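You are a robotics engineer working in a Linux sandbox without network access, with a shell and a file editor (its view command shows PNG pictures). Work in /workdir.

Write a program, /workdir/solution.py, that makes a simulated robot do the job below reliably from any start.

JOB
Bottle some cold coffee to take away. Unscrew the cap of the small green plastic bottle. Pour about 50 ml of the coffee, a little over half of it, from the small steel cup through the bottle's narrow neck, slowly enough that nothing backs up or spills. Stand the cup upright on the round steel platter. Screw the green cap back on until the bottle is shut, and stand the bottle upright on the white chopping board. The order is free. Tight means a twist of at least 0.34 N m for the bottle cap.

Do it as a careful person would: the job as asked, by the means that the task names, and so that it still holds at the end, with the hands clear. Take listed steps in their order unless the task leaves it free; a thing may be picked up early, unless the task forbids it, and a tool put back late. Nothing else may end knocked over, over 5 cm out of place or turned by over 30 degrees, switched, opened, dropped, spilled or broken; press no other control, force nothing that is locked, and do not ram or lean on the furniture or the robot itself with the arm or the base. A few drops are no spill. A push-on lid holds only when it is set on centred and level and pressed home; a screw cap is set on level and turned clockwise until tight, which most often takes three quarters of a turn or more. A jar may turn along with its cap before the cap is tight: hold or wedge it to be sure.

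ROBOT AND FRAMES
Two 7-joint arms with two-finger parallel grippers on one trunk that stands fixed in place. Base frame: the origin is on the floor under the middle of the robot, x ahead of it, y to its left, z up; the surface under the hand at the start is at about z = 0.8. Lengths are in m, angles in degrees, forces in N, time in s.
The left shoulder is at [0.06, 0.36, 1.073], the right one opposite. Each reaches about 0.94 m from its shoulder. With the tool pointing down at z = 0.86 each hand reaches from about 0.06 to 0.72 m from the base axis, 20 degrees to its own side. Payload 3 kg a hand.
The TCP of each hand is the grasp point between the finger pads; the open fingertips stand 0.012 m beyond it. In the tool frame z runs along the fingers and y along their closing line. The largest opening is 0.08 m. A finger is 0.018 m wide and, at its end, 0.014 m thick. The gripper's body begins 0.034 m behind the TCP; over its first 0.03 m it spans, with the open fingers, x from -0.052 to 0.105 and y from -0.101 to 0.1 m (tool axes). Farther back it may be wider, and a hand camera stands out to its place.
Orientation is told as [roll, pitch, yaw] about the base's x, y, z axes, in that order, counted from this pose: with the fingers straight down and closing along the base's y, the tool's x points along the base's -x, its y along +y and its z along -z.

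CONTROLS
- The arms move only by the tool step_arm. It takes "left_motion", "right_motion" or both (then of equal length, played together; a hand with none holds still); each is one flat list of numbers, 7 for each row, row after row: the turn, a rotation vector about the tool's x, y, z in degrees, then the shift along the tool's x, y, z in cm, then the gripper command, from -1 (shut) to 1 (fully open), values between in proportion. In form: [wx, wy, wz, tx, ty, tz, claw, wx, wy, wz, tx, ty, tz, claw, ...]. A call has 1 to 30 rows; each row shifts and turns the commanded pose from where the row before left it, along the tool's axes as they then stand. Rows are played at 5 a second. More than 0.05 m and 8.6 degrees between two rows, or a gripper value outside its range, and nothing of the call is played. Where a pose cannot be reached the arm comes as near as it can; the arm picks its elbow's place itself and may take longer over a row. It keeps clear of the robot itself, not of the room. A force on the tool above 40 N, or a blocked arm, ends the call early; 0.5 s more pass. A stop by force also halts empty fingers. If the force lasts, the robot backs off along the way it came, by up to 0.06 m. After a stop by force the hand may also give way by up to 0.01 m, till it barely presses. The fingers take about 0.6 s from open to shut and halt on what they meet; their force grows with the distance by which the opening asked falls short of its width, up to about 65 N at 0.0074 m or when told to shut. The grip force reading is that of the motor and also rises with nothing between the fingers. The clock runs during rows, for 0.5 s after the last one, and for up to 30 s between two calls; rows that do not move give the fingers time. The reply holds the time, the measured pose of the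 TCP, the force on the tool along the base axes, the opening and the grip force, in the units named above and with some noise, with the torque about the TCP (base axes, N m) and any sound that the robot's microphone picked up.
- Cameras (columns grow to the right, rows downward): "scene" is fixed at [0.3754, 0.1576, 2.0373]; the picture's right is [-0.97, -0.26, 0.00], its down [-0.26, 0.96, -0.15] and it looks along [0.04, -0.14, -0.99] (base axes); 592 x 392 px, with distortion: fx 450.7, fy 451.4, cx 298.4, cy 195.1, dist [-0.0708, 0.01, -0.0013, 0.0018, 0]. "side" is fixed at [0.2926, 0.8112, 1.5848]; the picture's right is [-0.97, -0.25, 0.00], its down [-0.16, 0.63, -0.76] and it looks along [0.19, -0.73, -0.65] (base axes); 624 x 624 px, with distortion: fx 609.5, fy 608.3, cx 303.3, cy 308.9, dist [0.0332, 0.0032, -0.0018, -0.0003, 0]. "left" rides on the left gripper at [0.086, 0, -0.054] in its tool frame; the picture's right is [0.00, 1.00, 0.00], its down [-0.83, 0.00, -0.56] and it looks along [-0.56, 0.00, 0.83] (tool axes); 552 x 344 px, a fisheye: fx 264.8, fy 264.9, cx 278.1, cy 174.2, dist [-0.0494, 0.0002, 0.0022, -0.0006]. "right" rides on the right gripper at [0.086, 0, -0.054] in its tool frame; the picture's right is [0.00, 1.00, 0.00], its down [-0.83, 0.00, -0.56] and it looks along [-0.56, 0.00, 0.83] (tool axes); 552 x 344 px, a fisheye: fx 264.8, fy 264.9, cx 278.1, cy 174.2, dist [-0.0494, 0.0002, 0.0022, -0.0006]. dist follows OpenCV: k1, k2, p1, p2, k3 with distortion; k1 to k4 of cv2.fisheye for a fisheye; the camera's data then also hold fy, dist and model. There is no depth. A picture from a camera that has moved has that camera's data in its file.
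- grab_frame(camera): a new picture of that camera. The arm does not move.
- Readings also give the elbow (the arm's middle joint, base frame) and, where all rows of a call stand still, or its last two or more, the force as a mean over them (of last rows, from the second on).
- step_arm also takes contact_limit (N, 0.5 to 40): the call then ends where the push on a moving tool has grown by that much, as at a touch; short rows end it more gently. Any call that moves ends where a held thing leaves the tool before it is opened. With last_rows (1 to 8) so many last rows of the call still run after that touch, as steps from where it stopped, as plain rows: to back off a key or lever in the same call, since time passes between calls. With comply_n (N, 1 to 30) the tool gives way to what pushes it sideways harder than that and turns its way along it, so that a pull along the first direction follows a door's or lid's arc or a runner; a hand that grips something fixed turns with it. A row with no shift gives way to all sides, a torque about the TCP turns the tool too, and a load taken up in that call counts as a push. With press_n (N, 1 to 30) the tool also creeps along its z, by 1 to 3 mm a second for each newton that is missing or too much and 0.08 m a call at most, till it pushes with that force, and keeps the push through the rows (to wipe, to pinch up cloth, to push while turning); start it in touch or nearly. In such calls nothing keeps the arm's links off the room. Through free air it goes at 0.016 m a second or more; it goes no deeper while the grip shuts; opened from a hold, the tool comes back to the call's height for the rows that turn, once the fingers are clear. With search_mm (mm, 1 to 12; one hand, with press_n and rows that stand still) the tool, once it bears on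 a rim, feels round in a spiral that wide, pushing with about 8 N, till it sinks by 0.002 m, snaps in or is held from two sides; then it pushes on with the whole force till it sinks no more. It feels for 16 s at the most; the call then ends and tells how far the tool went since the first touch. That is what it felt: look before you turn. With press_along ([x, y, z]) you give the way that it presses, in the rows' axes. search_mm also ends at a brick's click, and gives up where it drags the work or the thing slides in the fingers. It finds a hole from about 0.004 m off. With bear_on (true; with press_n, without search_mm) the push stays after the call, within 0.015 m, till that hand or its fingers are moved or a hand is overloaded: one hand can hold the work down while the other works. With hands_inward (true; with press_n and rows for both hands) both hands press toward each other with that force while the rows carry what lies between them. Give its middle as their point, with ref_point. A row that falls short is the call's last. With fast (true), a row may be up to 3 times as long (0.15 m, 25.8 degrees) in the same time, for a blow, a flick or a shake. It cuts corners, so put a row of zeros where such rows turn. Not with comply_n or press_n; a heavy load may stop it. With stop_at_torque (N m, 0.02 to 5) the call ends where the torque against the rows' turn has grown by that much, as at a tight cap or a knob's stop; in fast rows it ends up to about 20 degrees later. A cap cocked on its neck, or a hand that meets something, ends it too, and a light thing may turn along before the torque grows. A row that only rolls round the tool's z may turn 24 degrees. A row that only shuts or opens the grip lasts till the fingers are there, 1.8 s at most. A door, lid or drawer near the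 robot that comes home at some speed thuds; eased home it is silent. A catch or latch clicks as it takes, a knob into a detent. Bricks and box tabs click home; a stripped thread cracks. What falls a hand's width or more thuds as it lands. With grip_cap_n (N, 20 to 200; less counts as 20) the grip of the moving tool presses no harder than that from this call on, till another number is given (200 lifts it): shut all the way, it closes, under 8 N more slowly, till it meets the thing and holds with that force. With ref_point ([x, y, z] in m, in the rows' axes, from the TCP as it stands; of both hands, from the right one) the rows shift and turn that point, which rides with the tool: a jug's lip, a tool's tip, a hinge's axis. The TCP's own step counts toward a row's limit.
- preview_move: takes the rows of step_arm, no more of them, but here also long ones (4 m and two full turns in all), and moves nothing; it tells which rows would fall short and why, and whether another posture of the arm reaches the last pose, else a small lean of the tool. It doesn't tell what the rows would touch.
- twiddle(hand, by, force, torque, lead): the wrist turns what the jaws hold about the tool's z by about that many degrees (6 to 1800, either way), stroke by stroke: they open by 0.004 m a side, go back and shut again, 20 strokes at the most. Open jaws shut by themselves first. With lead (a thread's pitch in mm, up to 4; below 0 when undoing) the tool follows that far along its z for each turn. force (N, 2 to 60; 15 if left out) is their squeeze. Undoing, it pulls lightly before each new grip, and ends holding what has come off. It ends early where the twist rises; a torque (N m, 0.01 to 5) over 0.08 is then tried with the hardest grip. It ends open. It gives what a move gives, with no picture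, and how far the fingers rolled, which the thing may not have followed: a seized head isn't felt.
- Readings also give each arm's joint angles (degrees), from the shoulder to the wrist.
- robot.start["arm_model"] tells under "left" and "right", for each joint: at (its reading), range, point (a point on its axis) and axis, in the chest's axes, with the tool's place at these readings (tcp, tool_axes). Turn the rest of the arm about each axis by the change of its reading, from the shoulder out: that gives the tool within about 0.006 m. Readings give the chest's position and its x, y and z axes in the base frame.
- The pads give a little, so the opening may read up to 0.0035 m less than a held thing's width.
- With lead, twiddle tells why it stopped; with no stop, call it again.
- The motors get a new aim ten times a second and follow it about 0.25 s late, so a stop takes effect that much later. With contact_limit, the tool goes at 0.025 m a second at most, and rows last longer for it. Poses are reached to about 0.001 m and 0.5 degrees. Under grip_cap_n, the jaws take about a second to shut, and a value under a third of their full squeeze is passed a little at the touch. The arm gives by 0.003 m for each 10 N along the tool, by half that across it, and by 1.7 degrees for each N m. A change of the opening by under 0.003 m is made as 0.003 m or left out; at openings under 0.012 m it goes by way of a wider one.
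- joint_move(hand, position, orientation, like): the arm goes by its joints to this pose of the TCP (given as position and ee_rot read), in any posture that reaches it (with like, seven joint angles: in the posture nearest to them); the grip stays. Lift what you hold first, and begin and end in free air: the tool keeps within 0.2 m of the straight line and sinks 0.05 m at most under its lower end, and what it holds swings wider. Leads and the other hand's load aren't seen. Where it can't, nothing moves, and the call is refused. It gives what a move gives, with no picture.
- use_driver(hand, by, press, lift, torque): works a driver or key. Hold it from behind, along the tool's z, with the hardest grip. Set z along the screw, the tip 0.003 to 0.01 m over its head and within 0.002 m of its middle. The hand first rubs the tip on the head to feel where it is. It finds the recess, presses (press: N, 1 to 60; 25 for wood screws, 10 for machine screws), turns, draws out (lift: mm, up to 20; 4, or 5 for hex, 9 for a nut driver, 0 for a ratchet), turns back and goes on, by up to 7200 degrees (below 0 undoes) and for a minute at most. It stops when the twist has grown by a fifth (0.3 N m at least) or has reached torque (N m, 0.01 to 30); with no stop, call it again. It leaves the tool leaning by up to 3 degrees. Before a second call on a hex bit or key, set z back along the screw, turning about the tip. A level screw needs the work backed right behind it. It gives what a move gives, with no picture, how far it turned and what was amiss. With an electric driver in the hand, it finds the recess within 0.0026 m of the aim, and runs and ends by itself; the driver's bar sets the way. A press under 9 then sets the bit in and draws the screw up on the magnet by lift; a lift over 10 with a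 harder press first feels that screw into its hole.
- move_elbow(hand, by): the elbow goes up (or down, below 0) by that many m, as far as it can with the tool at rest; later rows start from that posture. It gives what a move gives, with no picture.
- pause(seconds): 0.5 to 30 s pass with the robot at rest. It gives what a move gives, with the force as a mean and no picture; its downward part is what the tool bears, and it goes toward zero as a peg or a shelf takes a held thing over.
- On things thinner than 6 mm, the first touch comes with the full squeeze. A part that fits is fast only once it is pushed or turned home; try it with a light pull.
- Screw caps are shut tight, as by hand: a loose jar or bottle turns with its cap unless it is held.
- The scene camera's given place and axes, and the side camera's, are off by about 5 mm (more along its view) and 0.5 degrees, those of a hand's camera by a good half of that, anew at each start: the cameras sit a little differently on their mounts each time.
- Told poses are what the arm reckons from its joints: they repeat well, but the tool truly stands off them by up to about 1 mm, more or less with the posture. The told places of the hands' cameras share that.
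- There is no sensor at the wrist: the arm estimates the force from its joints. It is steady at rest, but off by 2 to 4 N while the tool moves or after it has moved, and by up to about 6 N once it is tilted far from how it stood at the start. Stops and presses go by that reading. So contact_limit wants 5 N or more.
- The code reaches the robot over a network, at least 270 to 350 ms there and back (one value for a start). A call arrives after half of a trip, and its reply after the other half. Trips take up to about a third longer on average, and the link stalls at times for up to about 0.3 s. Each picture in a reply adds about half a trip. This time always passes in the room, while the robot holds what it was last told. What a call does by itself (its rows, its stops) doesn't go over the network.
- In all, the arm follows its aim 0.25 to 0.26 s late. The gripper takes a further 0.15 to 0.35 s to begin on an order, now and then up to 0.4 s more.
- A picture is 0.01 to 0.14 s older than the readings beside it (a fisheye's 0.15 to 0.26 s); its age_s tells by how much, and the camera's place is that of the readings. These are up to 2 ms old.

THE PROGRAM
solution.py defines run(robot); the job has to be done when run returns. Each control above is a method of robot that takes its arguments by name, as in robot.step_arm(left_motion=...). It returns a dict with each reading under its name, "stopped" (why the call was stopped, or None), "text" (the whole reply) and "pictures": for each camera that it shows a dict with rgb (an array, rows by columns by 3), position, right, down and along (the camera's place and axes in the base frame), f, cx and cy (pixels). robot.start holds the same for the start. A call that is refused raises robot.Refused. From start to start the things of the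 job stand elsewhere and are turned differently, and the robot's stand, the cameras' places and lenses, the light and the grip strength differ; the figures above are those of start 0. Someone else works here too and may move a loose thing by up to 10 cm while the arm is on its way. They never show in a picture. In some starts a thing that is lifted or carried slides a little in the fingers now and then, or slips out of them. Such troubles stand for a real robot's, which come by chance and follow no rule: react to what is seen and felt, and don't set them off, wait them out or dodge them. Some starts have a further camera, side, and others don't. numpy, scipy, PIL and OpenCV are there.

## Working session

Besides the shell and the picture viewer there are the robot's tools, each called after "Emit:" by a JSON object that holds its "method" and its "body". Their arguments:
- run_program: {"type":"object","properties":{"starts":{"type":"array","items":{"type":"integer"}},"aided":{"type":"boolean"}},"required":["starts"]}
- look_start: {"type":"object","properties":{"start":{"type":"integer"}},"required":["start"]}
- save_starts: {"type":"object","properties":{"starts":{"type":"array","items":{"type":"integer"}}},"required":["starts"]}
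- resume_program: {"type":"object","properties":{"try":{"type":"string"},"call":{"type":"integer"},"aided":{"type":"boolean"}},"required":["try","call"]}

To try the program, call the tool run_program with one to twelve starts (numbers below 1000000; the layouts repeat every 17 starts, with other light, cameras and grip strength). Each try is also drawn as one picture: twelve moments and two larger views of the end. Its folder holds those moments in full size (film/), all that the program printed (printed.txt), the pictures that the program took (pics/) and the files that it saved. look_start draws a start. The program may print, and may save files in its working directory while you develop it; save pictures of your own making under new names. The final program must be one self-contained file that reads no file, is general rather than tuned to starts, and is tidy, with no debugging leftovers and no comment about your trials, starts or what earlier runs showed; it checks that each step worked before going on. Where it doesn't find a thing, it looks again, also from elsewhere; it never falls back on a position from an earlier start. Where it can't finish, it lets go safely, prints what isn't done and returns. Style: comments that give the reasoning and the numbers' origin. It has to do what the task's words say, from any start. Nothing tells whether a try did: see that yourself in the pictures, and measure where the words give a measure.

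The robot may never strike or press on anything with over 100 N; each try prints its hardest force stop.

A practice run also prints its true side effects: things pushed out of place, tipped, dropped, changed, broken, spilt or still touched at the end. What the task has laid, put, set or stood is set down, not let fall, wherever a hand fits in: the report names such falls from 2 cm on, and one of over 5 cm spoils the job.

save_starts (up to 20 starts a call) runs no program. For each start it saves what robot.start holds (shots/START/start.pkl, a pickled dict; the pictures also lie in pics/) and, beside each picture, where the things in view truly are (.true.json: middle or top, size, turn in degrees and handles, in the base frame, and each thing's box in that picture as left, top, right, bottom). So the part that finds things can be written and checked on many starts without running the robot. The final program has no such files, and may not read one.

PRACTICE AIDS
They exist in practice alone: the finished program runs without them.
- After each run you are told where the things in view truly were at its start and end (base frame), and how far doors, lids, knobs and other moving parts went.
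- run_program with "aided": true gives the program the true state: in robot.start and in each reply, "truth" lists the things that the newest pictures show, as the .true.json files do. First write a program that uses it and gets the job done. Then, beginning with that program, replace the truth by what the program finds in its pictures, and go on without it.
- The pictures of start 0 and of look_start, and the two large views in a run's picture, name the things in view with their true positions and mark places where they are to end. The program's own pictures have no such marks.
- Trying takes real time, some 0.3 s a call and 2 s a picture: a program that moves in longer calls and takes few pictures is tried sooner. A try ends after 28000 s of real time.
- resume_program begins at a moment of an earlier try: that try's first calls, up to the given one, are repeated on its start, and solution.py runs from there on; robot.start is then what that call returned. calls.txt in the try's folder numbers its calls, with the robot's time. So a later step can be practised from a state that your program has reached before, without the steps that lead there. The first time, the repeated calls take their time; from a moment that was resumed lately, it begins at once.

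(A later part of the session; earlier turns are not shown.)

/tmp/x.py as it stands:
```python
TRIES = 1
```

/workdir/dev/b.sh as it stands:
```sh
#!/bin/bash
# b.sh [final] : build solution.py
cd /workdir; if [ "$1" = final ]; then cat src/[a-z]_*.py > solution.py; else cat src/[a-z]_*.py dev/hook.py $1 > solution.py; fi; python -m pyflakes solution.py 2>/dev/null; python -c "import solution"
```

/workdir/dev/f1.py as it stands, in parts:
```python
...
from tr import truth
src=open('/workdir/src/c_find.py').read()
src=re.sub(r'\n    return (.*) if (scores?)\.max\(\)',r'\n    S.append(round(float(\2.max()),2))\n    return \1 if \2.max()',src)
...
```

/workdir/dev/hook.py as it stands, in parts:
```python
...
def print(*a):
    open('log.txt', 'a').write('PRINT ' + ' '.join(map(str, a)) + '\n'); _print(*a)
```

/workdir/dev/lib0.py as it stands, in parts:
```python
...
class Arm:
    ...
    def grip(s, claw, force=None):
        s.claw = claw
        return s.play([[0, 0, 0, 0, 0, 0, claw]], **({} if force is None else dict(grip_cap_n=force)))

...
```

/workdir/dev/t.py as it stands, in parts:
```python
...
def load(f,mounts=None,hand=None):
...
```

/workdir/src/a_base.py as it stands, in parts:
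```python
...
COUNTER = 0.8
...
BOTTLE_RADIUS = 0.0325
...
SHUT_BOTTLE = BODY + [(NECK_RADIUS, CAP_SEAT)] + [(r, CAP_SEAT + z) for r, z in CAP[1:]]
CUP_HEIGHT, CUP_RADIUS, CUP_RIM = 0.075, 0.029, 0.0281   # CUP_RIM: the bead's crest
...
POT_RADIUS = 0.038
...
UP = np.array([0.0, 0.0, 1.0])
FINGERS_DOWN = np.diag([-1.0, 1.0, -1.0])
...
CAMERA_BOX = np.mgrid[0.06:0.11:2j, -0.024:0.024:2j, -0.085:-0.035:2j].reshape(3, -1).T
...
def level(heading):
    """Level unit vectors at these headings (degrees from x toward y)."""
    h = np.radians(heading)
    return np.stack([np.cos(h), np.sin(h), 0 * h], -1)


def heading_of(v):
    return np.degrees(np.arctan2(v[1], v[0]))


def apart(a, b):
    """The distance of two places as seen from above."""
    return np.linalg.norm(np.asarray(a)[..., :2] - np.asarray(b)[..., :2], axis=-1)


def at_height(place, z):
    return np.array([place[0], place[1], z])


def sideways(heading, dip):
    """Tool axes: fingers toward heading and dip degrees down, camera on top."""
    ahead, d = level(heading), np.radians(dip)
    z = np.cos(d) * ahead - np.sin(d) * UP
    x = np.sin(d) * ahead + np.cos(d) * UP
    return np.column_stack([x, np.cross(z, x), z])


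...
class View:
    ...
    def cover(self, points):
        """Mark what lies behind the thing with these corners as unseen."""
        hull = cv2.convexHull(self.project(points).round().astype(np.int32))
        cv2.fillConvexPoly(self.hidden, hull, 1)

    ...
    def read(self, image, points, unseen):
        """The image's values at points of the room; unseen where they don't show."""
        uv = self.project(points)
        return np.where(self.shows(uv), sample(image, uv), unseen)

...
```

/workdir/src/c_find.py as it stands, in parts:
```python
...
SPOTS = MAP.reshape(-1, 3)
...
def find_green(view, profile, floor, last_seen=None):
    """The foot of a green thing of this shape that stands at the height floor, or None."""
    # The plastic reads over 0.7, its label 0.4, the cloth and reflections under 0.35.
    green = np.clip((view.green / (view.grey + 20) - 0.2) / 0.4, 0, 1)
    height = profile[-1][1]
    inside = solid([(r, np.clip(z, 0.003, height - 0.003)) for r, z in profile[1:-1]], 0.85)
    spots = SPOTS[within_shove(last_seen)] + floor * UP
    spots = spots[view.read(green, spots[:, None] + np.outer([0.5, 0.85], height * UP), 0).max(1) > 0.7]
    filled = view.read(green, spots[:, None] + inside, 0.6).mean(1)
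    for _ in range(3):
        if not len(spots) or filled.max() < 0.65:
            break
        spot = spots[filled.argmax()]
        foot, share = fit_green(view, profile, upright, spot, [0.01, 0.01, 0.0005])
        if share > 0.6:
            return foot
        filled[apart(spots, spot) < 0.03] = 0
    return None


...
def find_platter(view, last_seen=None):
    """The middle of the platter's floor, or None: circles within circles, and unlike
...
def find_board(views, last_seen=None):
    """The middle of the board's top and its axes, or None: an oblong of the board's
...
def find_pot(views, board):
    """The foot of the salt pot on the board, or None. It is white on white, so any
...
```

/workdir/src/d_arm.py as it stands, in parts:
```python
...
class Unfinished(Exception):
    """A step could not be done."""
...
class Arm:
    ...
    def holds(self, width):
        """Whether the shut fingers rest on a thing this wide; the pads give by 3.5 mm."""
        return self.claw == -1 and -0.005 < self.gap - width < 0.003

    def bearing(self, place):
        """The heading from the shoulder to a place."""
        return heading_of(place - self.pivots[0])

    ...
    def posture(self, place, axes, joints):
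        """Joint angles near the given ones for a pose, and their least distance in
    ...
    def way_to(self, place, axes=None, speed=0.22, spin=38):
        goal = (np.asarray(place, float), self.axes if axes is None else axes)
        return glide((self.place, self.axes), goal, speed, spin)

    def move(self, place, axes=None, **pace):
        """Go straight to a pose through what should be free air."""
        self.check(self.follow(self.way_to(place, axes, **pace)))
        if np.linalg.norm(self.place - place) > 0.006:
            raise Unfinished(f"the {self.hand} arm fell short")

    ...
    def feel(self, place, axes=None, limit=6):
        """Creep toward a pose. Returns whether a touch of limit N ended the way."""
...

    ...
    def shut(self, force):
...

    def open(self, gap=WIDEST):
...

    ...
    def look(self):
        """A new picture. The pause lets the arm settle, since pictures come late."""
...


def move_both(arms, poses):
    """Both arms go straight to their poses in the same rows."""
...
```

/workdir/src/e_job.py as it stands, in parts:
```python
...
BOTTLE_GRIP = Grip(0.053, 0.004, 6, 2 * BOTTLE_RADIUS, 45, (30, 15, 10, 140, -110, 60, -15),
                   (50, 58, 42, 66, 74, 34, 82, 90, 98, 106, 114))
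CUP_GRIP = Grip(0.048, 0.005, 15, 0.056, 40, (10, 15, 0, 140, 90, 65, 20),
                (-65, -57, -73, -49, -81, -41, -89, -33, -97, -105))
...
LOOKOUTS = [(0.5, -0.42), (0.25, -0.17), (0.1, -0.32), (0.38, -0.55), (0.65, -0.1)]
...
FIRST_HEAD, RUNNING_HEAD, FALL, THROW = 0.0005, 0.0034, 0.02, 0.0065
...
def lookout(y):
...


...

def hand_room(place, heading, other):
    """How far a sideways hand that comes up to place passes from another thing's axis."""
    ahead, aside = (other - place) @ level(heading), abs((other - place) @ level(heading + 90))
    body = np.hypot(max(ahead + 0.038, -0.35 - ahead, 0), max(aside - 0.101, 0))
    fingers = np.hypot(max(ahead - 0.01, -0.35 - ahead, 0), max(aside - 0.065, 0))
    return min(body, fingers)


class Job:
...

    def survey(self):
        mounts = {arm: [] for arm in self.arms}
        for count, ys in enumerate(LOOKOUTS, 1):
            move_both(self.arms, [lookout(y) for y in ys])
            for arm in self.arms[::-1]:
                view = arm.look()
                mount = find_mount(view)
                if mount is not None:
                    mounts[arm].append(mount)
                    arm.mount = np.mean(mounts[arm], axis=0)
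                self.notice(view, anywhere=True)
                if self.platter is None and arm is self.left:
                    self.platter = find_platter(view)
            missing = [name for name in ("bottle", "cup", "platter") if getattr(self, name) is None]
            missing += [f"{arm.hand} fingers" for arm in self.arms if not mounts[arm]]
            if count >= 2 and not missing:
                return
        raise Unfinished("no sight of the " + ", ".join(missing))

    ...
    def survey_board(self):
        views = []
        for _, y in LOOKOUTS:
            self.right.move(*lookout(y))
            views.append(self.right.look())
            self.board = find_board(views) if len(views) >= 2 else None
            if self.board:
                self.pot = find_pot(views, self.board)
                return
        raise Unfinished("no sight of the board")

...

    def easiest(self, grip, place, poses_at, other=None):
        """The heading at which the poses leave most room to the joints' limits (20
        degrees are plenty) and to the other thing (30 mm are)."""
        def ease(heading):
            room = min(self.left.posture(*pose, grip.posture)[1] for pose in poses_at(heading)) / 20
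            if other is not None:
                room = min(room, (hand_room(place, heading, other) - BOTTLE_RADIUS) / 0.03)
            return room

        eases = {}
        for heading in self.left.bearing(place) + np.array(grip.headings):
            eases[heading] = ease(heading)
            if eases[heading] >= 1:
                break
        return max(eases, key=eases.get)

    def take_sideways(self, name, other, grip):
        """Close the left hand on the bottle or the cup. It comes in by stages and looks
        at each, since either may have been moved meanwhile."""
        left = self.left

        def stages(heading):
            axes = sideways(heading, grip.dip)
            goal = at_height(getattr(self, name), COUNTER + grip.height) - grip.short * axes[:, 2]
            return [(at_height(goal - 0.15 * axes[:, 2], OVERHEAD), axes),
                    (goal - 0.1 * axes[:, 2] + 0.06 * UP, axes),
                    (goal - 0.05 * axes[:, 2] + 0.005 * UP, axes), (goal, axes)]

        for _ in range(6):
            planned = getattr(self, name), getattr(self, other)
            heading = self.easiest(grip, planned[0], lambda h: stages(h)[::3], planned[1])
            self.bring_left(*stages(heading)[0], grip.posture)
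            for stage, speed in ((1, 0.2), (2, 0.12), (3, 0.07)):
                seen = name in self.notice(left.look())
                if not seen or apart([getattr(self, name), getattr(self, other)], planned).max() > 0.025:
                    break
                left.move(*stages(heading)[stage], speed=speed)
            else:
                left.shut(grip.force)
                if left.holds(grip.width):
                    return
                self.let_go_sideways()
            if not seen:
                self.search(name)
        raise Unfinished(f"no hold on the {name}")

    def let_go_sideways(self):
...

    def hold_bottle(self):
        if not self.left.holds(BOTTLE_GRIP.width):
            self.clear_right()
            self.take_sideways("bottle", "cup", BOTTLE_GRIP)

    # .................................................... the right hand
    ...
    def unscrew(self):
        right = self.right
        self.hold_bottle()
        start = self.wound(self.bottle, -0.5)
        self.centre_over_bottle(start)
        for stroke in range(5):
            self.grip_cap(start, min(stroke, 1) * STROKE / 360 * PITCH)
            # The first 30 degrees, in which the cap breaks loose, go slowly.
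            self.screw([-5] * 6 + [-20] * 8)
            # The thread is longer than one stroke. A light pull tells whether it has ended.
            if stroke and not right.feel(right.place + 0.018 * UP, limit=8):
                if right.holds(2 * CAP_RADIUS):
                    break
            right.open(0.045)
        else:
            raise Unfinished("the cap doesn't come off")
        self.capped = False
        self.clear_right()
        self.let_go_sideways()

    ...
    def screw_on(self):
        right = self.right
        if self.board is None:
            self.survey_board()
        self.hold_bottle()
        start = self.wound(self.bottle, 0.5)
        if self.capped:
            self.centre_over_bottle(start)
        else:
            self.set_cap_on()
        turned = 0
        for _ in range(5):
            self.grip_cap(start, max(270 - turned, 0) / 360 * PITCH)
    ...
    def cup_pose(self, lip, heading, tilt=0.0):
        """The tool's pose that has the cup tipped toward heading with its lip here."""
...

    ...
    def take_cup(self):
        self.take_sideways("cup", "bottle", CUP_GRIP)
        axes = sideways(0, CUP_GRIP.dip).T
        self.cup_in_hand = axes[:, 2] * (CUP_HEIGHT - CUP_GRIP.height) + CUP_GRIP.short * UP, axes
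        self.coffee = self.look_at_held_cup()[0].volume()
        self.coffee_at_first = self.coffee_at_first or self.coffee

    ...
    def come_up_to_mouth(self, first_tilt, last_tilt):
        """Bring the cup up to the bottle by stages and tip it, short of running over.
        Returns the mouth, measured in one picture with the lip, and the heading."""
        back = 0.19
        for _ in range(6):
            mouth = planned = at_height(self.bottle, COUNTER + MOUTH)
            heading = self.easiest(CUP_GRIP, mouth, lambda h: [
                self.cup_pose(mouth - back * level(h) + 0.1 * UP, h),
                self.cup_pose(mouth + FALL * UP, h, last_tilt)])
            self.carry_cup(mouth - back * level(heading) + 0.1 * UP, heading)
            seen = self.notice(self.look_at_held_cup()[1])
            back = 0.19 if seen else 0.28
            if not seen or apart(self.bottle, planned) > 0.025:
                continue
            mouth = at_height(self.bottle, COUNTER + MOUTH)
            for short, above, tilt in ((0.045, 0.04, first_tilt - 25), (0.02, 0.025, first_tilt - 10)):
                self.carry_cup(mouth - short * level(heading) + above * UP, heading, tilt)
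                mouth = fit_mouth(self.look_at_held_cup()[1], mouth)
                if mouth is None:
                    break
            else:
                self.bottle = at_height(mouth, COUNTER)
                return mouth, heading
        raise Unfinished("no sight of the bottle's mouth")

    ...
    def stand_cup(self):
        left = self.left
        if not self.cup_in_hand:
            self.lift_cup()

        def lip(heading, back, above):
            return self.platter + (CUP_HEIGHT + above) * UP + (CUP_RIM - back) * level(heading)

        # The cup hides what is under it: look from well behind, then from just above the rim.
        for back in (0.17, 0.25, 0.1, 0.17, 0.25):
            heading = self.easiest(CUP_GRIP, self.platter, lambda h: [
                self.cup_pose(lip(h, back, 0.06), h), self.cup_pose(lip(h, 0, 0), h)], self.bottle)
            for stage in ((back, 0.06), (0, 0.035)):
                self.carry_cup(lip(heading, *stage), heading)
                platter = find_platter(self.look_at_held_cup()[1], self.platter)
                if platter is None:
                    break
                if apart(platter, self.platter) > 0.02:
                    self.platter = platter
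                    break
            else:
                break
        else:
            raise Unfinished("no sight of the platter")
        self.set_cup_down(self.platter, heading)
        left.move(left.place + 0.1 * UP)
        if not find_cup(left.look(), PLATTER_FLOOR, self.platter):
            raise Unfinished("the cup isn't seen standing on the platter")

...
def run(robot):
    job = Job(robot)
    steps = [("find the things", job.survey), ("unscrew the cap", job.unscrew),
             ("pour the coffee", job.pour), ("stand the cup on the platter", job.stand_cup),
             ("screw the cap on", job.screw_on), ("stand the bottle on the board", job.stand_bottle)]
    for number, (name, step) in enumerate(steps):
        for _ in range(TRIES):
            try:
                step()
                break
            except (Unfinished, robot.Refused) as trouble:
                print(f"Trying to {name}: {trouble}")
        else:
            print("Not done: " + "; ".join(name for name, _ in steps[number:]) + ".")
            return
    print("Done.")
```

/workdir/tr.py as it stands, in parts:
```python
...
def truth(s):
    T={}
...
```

Emit:
{"method": "resume_program", "body": {"try": "022_start13", "call": 22, "aided": true}}

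```text
start 13: the program ran to its end; ended at 57 s after 25 calls; force stops 0; side effects: lime bottle is still touched; picture: runs/024_start13/film.png
truly, at the start (base frame, m): lime juice bottle middle [0.414, 0.27, 0.871], turned 9.0 degrees; steel cup middle [0.509, 0.328, 0.838], turned 96.0 degrees; platter top [0.44, 0.701, 0.804], turned -85.0 degrees; white chopping board top [0.442, -0.319, 0.814], turned -174.0 degrees; bottle cap middle [0.414, 0.27, 0.938], turned 9.0 degrees; slice of bread middle [0.717, -0.187, 1.004]; slice of bread middle [0.719, -0.186, 0.991]; slice of bread middle [0.719, -0.187, 0.979]; left press lid middle [0.817, -0.134, 1.051], turned to 17.5 degrees (shut 0.0, open 42.0); slice of bread middle [0.719, -0.187, 0.966]; left press dial middle [0.611, -0.15, 0.864], turned to 0.0 degrees (shut 0.0, open 240.0); slice of bread middle [0.661, 0.121, 0.81]
truly, at the end (base frame, m): lime juice bottle middle [0.412, -0.101, 0.877], turned -46.0 degrees; steel cup middle [0.509, 0.328, 0.838], turned 96.0 degrees; platter top [0.44, 0.701, 0.804], turned -85.0 degrees; white chopping board top [0.442, -0.319, 0.814], turned -174.0 degrees; bottle cap middle [0.413, -0.101, 0.944], turned -46.0 degrees; left press dial middle [0.611, -0.15, 0.864], turned to 0.0 degrees (shut 0.0, open 240.0); chopping board middle [0.446, -0.357, 0.807], turned -174.0 degrees; drip tray middle [0.628, -0.254, 0.915], turned 180.0 degrees; slice of bread middle [0.661, 0.121, 0.81]; slice of bread middle [0.719, -0.187, 0.966]; slice of bread middle [0.719, -0.187, 0.979]; slice of bread middle [0.719, -0.186, 0.991]; slice of bread middle [0.717, -0.187, 1.004]; right press dial middle [0.61, -0.415, 0.864], turned to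 0.0 degrees (shut 0.0, open 240.0); salt pot cap middle [0.495, -0.481, 0.965], turned -174.0 degrees; salt pot middle [0.495, -0.481, 0.887], turned -174.0 degrees
truly, parts that move: left press lid turns from 0 (shut) to 42 (open) degrees: 17.5 at the start, 17.5 to 17.5 on the way, 17.5 at the end; left press dial turns from 0 (shut) to 240 (open) degrees: 0 at the start, 0 to 0 on the way, 0 at the end; right counter drawer slides from 0 (shut) to 380 (open) mm: 0 at the start, 0 to 0 on the way, 0 at the end; right press dial turns from 0 (shut) to 240 (open) degrees: 0 at the start, 0 to 0 on the way, 0 at the end
[0.41 0.06 0.8 ] 50 [  45.   25.   19.  146. -108.   89.  -12.] [0.1861 0.1961 1.326 ]
   0.943 -43 203 every row is in reach
   0.993 -43 203 every row is in reach
[0.41 0.06 0.8 ] 34 [  44.   21.   16.  154. -128.   85.   -8.] [0.18   0.2152 1.3401]
   0.943 -43 203 every row is in reach
   0.993 -43 203 every row is in reach
[0.41 0.06 0.8 ] 74 [ 46.  32.  21. 132. -85.  96. -16.] [0.2001 0.1719 1.2999]
   0.943 -43 203 right hand would fall short: row 3, 30 (row 3: the arm would meet the other arm; short by 0.0 m and 8.0 degrees; no clear posture reaches the last pose from here; it does with the tool turned by [-11.0, 10.0, 0.0] degrees about the base axes)
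   0.993 -43 203 right hand would fall short: row 3, 30 (row 3: the arm would meet the other arm; short by 0.0 m and 7.0 degrees; no clear posture reaches the last pose from here; it does with the tool turned by [-11.0, 10.0, 0.0] degrees about the base axes)
[0.36 0.   0.8 ] 50 [  51.   26.   22.  146. -110.   90.  -13.] [0.167  0.1811 1.324 ]
   0.943 -43 203 every row is in reach
   0.993 -43 203 every row is in reach
[0.45 0.12 0.8 ] 50 [  41.   24.   14.  147. -107.   87.  -11.] [0.1991 0.212  1.329 ]
   0.943 -42 204 every row is in reach
   0.993 -42 204 every row is in reach
[0.55 0.06 0.8 ] 50 [  39.   33.   11.  128. -112.   82.  -20.] [0.2369 0.198  1.2952]
   0.943 -52 194 every row is in reach
   0.993 -52 194 every row is in reach
[ 0.55 -0.1   0.8 ] 50 [  45.   42.   14.  110. -116.   79.  -29.] [0.238  0.1539 1.253 ]
   0.943 -65 181 every row is in reach
   0.993 -65 181 every row is in reach
[ 0.41 -0.1   0.8 ] 50 [  51.   34.   20.  128. -115.   85.  -22.] [0.1901 0.156  1.2919]
   0.943 -56 190 every row is in reach
   0.993 -56 190 every row is in reach
```

View /tmp/m.png

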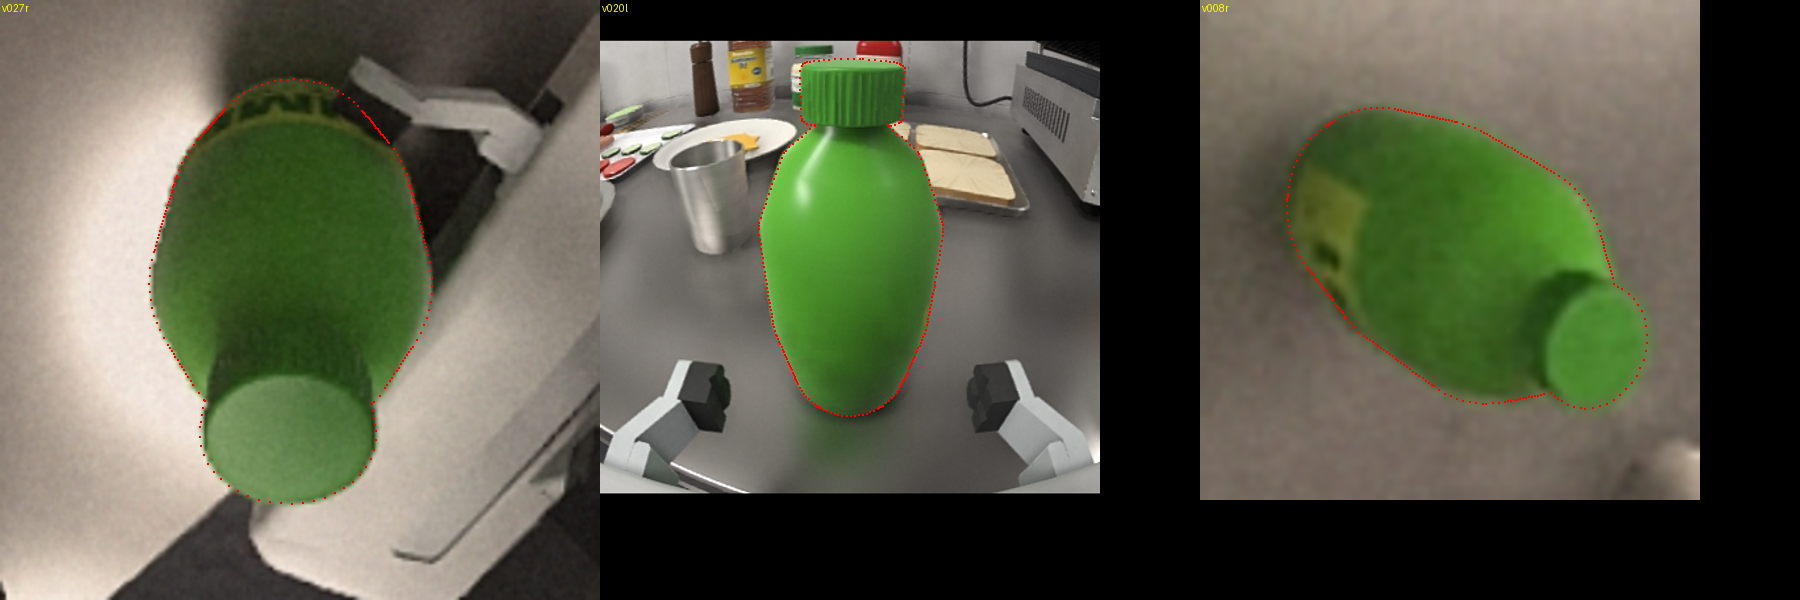

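```bash
cd /workdir; cat > /tmp/a.py <<'E'
exec(open('/workdir/dev/t.py').read())
v=load('runs/022_start9/v027r.pkl')
L=v.last
print(find_green(v,SHUT_BOTTLE,.8,np.array([.461,.044,.8])))
la=Rotation.from_euler('xyz',L['left_ee_rot'],degrees=True).as_matrix()@FINGERS_DOWN
v.cover(np.array(L['left_position'])+CAMERA_BOX@la.T)
green = np.clip((v.green / (v.grey + 20) - 0.2) / 0.4, 0, 1)
Image.fromarray(np.uint8(np.dstack([v.hidden*120,green*255,v.grey]))).resize((1104,688)).save('/tmp/m.png')
from tr import truth
for s in range(17): print(s,truth(s)['white chopping board']['top'],truth(s)['white chopping board']['yaw'],end=' | ')
E
python /tmp/a.py
```

```text
None
0 [0.553, -0.357, 0.814] -173.0 | 1 [0.472, -0.399, 0.814] -171.0 | 2 [0.479, -0.404, 0.814] -7.0 | 3 [0.413, -0.55, 0.814] -180.0 | 4 [0.363, -0.45, 0.814] -180.0 | 5 [0.363, -0.45, 0.814] 180.0 | 6 [0.524, -0.262, 0.814] 6.0 | 7 [0.463, -0.45, 0.814] 180.0 | 8 [0.513, -0.4, 0.814] 180.0 | 9 [0.519, -0.44, 0.814] -7.0 | 10 [0.486, -0.419, 0.814] 179.0 | 11 [0.463, -0.35, 0.814] 180.0 | 12 [0.413, -0.4, 0.814] 180.0 | 13 [0.442, -0.319, 0.814] -174.0 | 14 [0.408, -0.451, 0.814] 172.0 | 15 [0.445, -0.424, 0.814] -174.0 | 16 [0.513, -0.5, 0.814] -180.0 | 
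```

View /tmp/m.png

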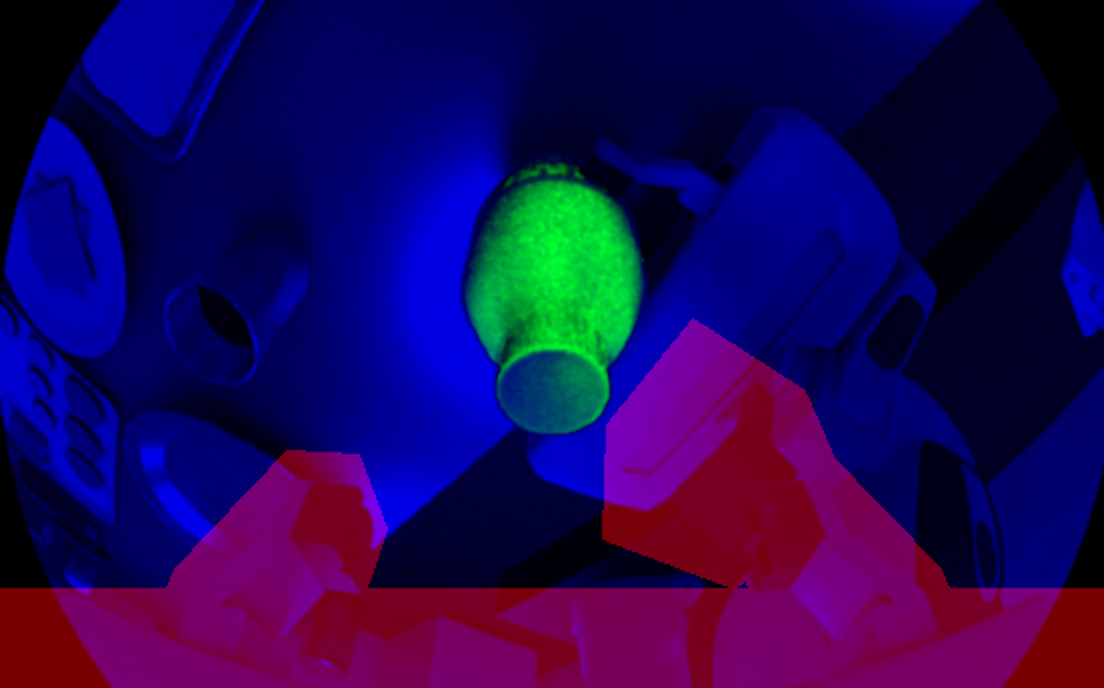

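```bash
cd /workdir; python - <<'E'
p='src/c_find.py'; s=open(p).read()
s=s.replace("filled = view.read(green, spots[:, None] + inside, 0.6).mean(1)","filled = view.read(green, spots[:, None] + inside, 0.5).mean(1)")
s=s.replace("filled.max() < 0.65","filled.max() < 0.45")
open(p,'w').write(s)
p='src/e_job.py'; s=open(p).read()
s=s.replace('''def hand_room(place, heading, other):
    """How far a sideways hand that comes up to place passes from another thing's axis."""
    ahead, aside = (other - place) @ level(heading), abs((other - place) @ level(heading + 90))
    body = np.hypot(max(ahead + 0.038, -0.35 - ahead, 0), max(aside - 0.101, 0))
    fingers = np.hypot(max(ahead - 0.01, -0.35 - ahead, 0), max(aside - 0.065, 0))
    return min(body, fingers)
''','''def hand_room(place, heading, others):
    """The least room between a sideways hand that comes up to place and other things,
    none of which is wider than the salt pot."""
    ahead, aside = (others - place) @ level(heading), abs((others - place) @ level(heading + 90))
    # Body and fingers are oblongs: from 0.35 m behind to front, and half wide.
    return min(np.hypot(ahead - np.clip(ahead, -0.35, front), np.maximum(aside - half, 0)).min()
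               for front, half in ((-0.038, 0.101), (0.01, 0.065))) - POT_RADIUS


def grip_pose(foot, heading, grip):
    axes = sideways(heading, grip.dip)
    return at_height(foot, COUNTER + grip.height) - grip.short * axes[:, 2], axes
''')
s=s.replace('''        mounts = {arm: [] for arm in self.arms}
        for count, ys in enumerate(LOOKOUTS, 1):
            move_both(self.arms, [lookout(y) for y in ys])
            for arm in self.arms[::-1]:
                view = arm.look()
''','''        mounts, views = {arm: [] for arm in self.arms}, []
        for ys in LOOKOUTS:
            move_both(self.arms, [lookout(y) for y in ys])
            for arm in self.arms[::-1]:
                view = arm.look()
''')
s=s.replace('''                if self.platter is None and arm is self.left:
                    self.platter = find_platter(view)
            missing = [name for name in ("bottle", "cup", "platter") if getattr(self, name) is None]
            missing += [f"{arm.hand} fingers" for arm in self.arms if not mounts[arm]]
            if count >= 2 and not missing:
''','''                if arm is self.right:
                    views.append(view)
                elif self.platter is None:
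                    self.platter = find_platter(view)
            if self.board is None:
                self.notice_board(views)
            missing = [name for name in ("bottle", "cup", "platter", "board")
                       if getattr(self, name) is None]
            missing += [f"{arm.hand} fingers" for arm in self.arms if not mounts[arm]]
            if not missing:
''')
s=s.replace('''    def survey(self):
''','''    def notice_board(self, views):
        """Bring board and salt pot up to date, which takes two views. Returns whether it did."""
        board = len(views) >= 2 and find_board(views)
        if board:
            self.board, self.pot = board, find_pot(views, board)
        return bool(board)

    def others(self, name):
        """The feet of the tall things besides this one."""
        feet = [getattr(self, other) for other in ("bottle", "cup", "pot") if other != name]
        return np.array([foot for foot in feet if foot is not None])

    def survey(self):
''')
s=s.replace('''            self.board = find_board(views) if len(views) >= 2 else None
            if self.board:
                self.pot = find_pot(views, self.board)
                return
''','''            if self.notice_board(views):
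                return
''')
s=s.replace('''    def easiest(self, grip, place, poses_at, other=None):''','''    def easiest(self, grip, place, poses_at, others):''')
s=s.replace('''and to the other thing (30 mm are)."""''','''and to other things (25 mm are)."""''')
s=s.replace('''            room = min(self.left.posture(*pose, grip.posture)[1] for pose in poses_at(heading)) / 20
            if other is not None:
                room = min(room, (hand_room(place, heading, other) - BOTTLE_RADIUS) / 0.03)
            return room
''','''            room = min(self.left.posture(*pose, grip.posture)[1] for pose in poses_at(heading))
            return min(room / 20, hand_room(place, heading, others) / 0.025)
''')
s=s.replace("def take_sideways(self, name, other, grip):","def take_sideways(self, name, grip):")
s=s.replace('''            axes = sideways(heading, grip.dip)
            goal = at_height(getattr(self, name), COUNTER + grip.height) - grip.short * axes[:, 2]
''','''            goal, axes = grip_pose(getattr(self, name), heading, grip)
''')
s=s.replace('''            planned = getattr(self, name), getattr(self, other)
            heading = self.easiest(grip, planned[0], lambda h: stages(h)[::3], planned[1])
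''','''            planned = self.bottle, self.cup
            heading = self.easiest(grip, getattr(self, name), lambda h: stages(h)[::3], self.others(name))
''')
s=s.replace("apart([getattr(self, name), getattr(self, other)], planned).max()","apart([self.bottle, self.cup], planned).max()")
s=s.replace('''            self.take_sideways("bottle", "cup", BOTTLE_GRIP)
''','''            self.take_sideways("bottle", BOTTLE_GRIP)
        self.make_room()

    def make_room(self):
        """If need be, shift the held bottle to the nearest spot where both arms have room:
        0.46 m from the left shoulder the forearm is out of the other hand's sweep, and
        0.64 m from the right one that arm is not yet stretched."""
        left, others = self.left, self.others("bottle")
        near, far = (apart(SPOTS, arm.pivots[0]) for arm in self.arms)
        # Going no nearer to the robot than x = 0.44 keeps it on the counter.
        spots = SPOTS[(near > 0.46) & (far < 0.64) & (SPOTS[:, 0] > min(self.bottle[0], 0.44))]
        for spot in spots[np.argsort(apart(spots, self.bottle))]:
            heading = left.bearing(spot) + BOTTLE_GRIP.headings[0]
            if hand_room(spot, heading, others) > 0.015 and apart(others, spot).min() > 0.13:
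                break
        place, axes = grip_pose(spot, heading, BOTTLE_GRIP)
        if apart(spot, self.bottle) < 0.02 and abs(heading - heading_of(left.axes[:, 2])) < 18:
            return
        # It is lifted just off the counter, or over the cup if that stands in the way.
        free = all(hand_room(p, heading_of(a[:, 2]), others) > 0 and apart(p, self.cup) > 0.075
                   for p, a in left.way_to(place, axes, speed=0.05))
        lift = (0.006 if free else CUP_HEIGHT + 0.015) * UP
        left.move(left.place + lift)
        left.move(place + lift, axes, speed=0.12)
        left.move(place + 0.006 * UP, speed=0.1)
        left.feel(place)
        self.bottle = at_height(spot, COUNTER)
        # Let go for a moment, it stands plumb again even if it slid on the way.
        left.open()
        left.shut(BOTTLE_GRIP.force)
        if not left.holds(BOTTLE_GRIP.width):
            self.let_go_sideways()
            raise Unfinished("the bottle slipped out of the fingers")
''')
s=s.replace('self.take_sideways("cup", "bottle", CUP_GRIP)','self.take_sideways("cup", CUP_GRIP)')
s=s.replace('''self.cup_pose(mouth + FALL * UP, h, last_tilt)])''','''self.cup_pose(mouth + FALL * UP, h, last_tilt)], self.others("cup", "bottle"))''')
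s=s.replace('''self.cup_pose(lip(h, 0, 0), h)], self.bottle)''','''self.cup_pose(lip(h, 0, 0), h)], self.others("cup"))''')
s=s.replace('''    def others(self, name):
        """The feet of the tall things besides this one."""
        feet = [getattr(self, other) for other in ("bottle", "cup", "pot") if other != name]
        return np.array([foot for foot in feet if foot is not None])
''','''    def others(self, *names):
        """The feet of the tall things besides these."""
        feet = [getattr(self, name) for name in ("bottle", "cup", "pot") if name not in names]
        return np.reshape([foot for foot in feet if foot is not None], (-1, 3))
''')
s=s.replace("np.maximum(aside - half, 0)).min()\n","np.maximum(aside - half, 0)).min(initial=1)\n")
s=s.replace('''        if self.board is None:
            self.survey_board()
        self.hold_bottle()''','''        self.hold_bottle()''')
s=s.replace('''             ("screw the cap on", job.screw_on),''','''             ("find the board", job.survey_board), ("screw the cap on", job.screw_on),''')
open(p,'w').write(s)
E
dev/b.sh /tmp/x.py
```

```text
(no output)
```

Emit:
{"method": "run_program", "body": {"starts": [13,9], "aided": true}}

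```text
start 13: the program ran to its end; ended at 54 s after 33 calls; force stops 0; side effects: lime bottle is still touched; picture: runs/025_start13/film.png
truly, at the start (base frame, m): lime juice bottle middle [0.414, 0.27, 0.871], turned 9.0 degrees; steel cup middle [0.509, 0.328, 0.838], turned 96.0 degrees; platter top [0.44, 0.701, 0.804], turned -85.0 degrees; white chopping board top [0.442, -0.319, 0.814], turned -174.0 degrees; bottle cap middle [0.414, 0.27, 0.938], turned 9.0 degrees; slice of bread middle [0.717, -0.187, 1.004]; slice of bread middle [0.719, -0.186, 0.991]; slice of bread middle [0.719, -0.187, 0.979]; left press lid middle [0.817, -0.134, 1.051], turned to 17.5 degrees (shut 0.0, open 42.0); slice of bread middle [0.719, -0.187, 0.966]; left press dial middle [0.611, -0.15, 0.864], turned to 0.0 degrees (shut 0.0, open 240.0); slice of bread middle [0.661, 0.121, 0.81]
truly, at the end (base frame, m): lime juice bottle middle [0.465, 0.136, 0.872], turned -25.0 degrees; steel cup middle [0.509, 0.328, 0.838], turned 96.0 degrees; platter top [0.44, 0.701, 0.804], turned -85.0 degrees; white chopping board top [0.442, -0.319, 0.814], turned -174.0 degrees; bottle cap middle [0.465, 0.137, 0.938], turned -25.0 degrees; slice of bread middle [0.661, 0.121, 0.81]; slice of bread middle [0.661, 0.237, 0.81]; bread tray middle [0.72, 0.18, 0.807], turned 180.0 degrees; right counter drawer middle [0.504, 0.347, 0.676], slid to 0.0 (shut 0.0, open 0.38); slice of bread middle [0.776, 0.121, 0.81]; left press dial middle [0.611, -0.15, 0.864], turned to 0.0 degrees (shut 0.0, open 240.0); slice of bread middle [0.777, 0.238, 0.81]; slice of cheese middle [0.7, 0.425, 0.811]; slice of cheese middle [0.7, 0.425, 0.808]; side plate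 middle [0.7, 0.425, 0.81], turned 180.0 degrees; slice of bread middle [0.717, -0.187, 1.004]
truly, parts that move: left press lid turns from 0 (shut) to 42 (open) degrees: 17.5 at the start, 17.5 to 17.5 on the way, 17.5 at the end; left press dial turns from 0 (shut) to 240 (open) degrees: 0 at the start, 0 to 0 on the way, 0 at the end; right press dial turns from 0 (shut) to 240 (open) degrees: 0 at the start, 0 to 0 on the way, 0 at the end; right press lid turns from 0 (shut) to 42 (open) degrees: 20.5 at the start, 20.5 to 20.5 on the way, 20.5 at the end; right counter drawer slides from 0 (shut) to 380 (open) mm: 0 at the start, 0 to 0 on the way, 0 at the end
Trying to unscrew the cap: no sight of the bottle's top
Not done: unscrew the cap; pour the coffee; stand the cup on the platter; find the board; screw the cap on; stand the bottle on the board.

start 9: the program ran to its end; ended at 180 s after 104 calls; force stops 0; side effects: lime bottle/cap is still touched; pick cup is still touched; picture: runs/025_start9/film.png
truly, at the start (base frame, m): lime juice bottle middle [0.461, 0.045, 0.871], turned 44.0 degrees; steel cup middle [0.564, 0.173, 0.838], turned -123.0 degrees; platter top [0.51, 0.42, 0.804], turned 180.0 degrees; white chopping board top [0.519, -0.44, 0.814], turned -7.0 degrees; slice of bread middle [0.767, -0.337, 1.004]; salt pot cap middle [0.503, -0.271, 0.965], turned -7.0 degrees; slice of bread middle [0.769, -0.336, 0.991]; slice of bread middle [0.769, -0.337, 0.979]; slice of bread middle [0.769, -0.337, 0.966]; left press lid middle [0.867, -0.284, 1.051], turned to 17.5 degrees (shut 0.0, open 42.0); drip tray middle [0.678, -0.404, 0.915], turned 180.0 degrees; left press dial middle [0.66, -0.3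, 0.864], turned to 0.0 degrees (shut 0.0, open 240.0); salt pot middle [0.503, -0.271, 0.887], turned -7.0 degrees; bottle cap middle [0.461, 0.045, 0.938], turned 44.0 degrees; right press lid middle [0.87, -0.528, 1.058], turned to 20.5 degrees (shut 0.0, open 42.0); chopping board middle [0.524, -0.402, 0.807], turned -7.0 degrees
truly, at the end (base frame, m): lime juice bottle middle [0.461, 0.045, 0.871], turned 43.0 degrees; steel cup middle [0.396, 0.627, 0.902], turned -95.0 degrees; platter top [0.51, 0.42, 0.804], turned 180.0 degrees; white chopping board top [0.519, -0.44, 0.814], turned -7.0 degrees; bottle cap middle [0.415, -0.285, 1.027], turned -88.0 degrees; salt pot cap middle [0.503, -0.271, 0.965], turned -7.0 degrees; salt pot middle [0.503, -0.271, 0.887], turned -7.0 degrees; steel platter middle [0.51, 0.42, 0.811], turned 180.0 degrees; chopping board middle [0.524, -0.402, 0.807], turned -7.0 degrees; left press dial middle [0.66, -0.3, 0.864], turned to 0.0 degrees (shut 0.0, open 240.0); left counter drawer middle [0.554, 0.732, 0.676], slid to 0.0 (shut 0.0, open 0.38); drip tray middle [0.678, -0.404, 0.915], turned 180.0 degrees; slice of tomato middle [0.695, 0.58, 0.808], turned -100.0 degrees; slice of tomato middle [0.695, 0.51, 0.808], turned -140.0 degrees; slice of bread middle [0.767, -0.337, 1.004]; slice of bread middle [0.769, -0.336, 0.991]
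truly, parts that move: left press lid turns from 0 (shut) to 42 (open) degrees: 17.5 at the start, 17.5 to 17.5 on the way, 17.5 at the end; left press dial turns from 0 (shut) to 240 (open) degrees: 0 at the start, 0 to 0 on the way, 0 at the end; right press lid turns from 0 (shut) to 42 (open) degrees: 20.5 at the start, 20.5 to 20.5 on the way, 20.5 at the end; right counter drawer slides from 0 (shut) to 380 (open) mm: 0 at the start, 0 to 0 on the way, 0 at the end; left counter drawer slides from 0 (shut) to 380 (open) mm: 0 at the start, 0 to 0 on the way, 0 at the end
Poured about 50 ml.
Trying to stand the cup on the platter: no sight of the platter
Not done: stand the cup on the platter; find the board; screw the cap on; stand the bottle on the board.
```

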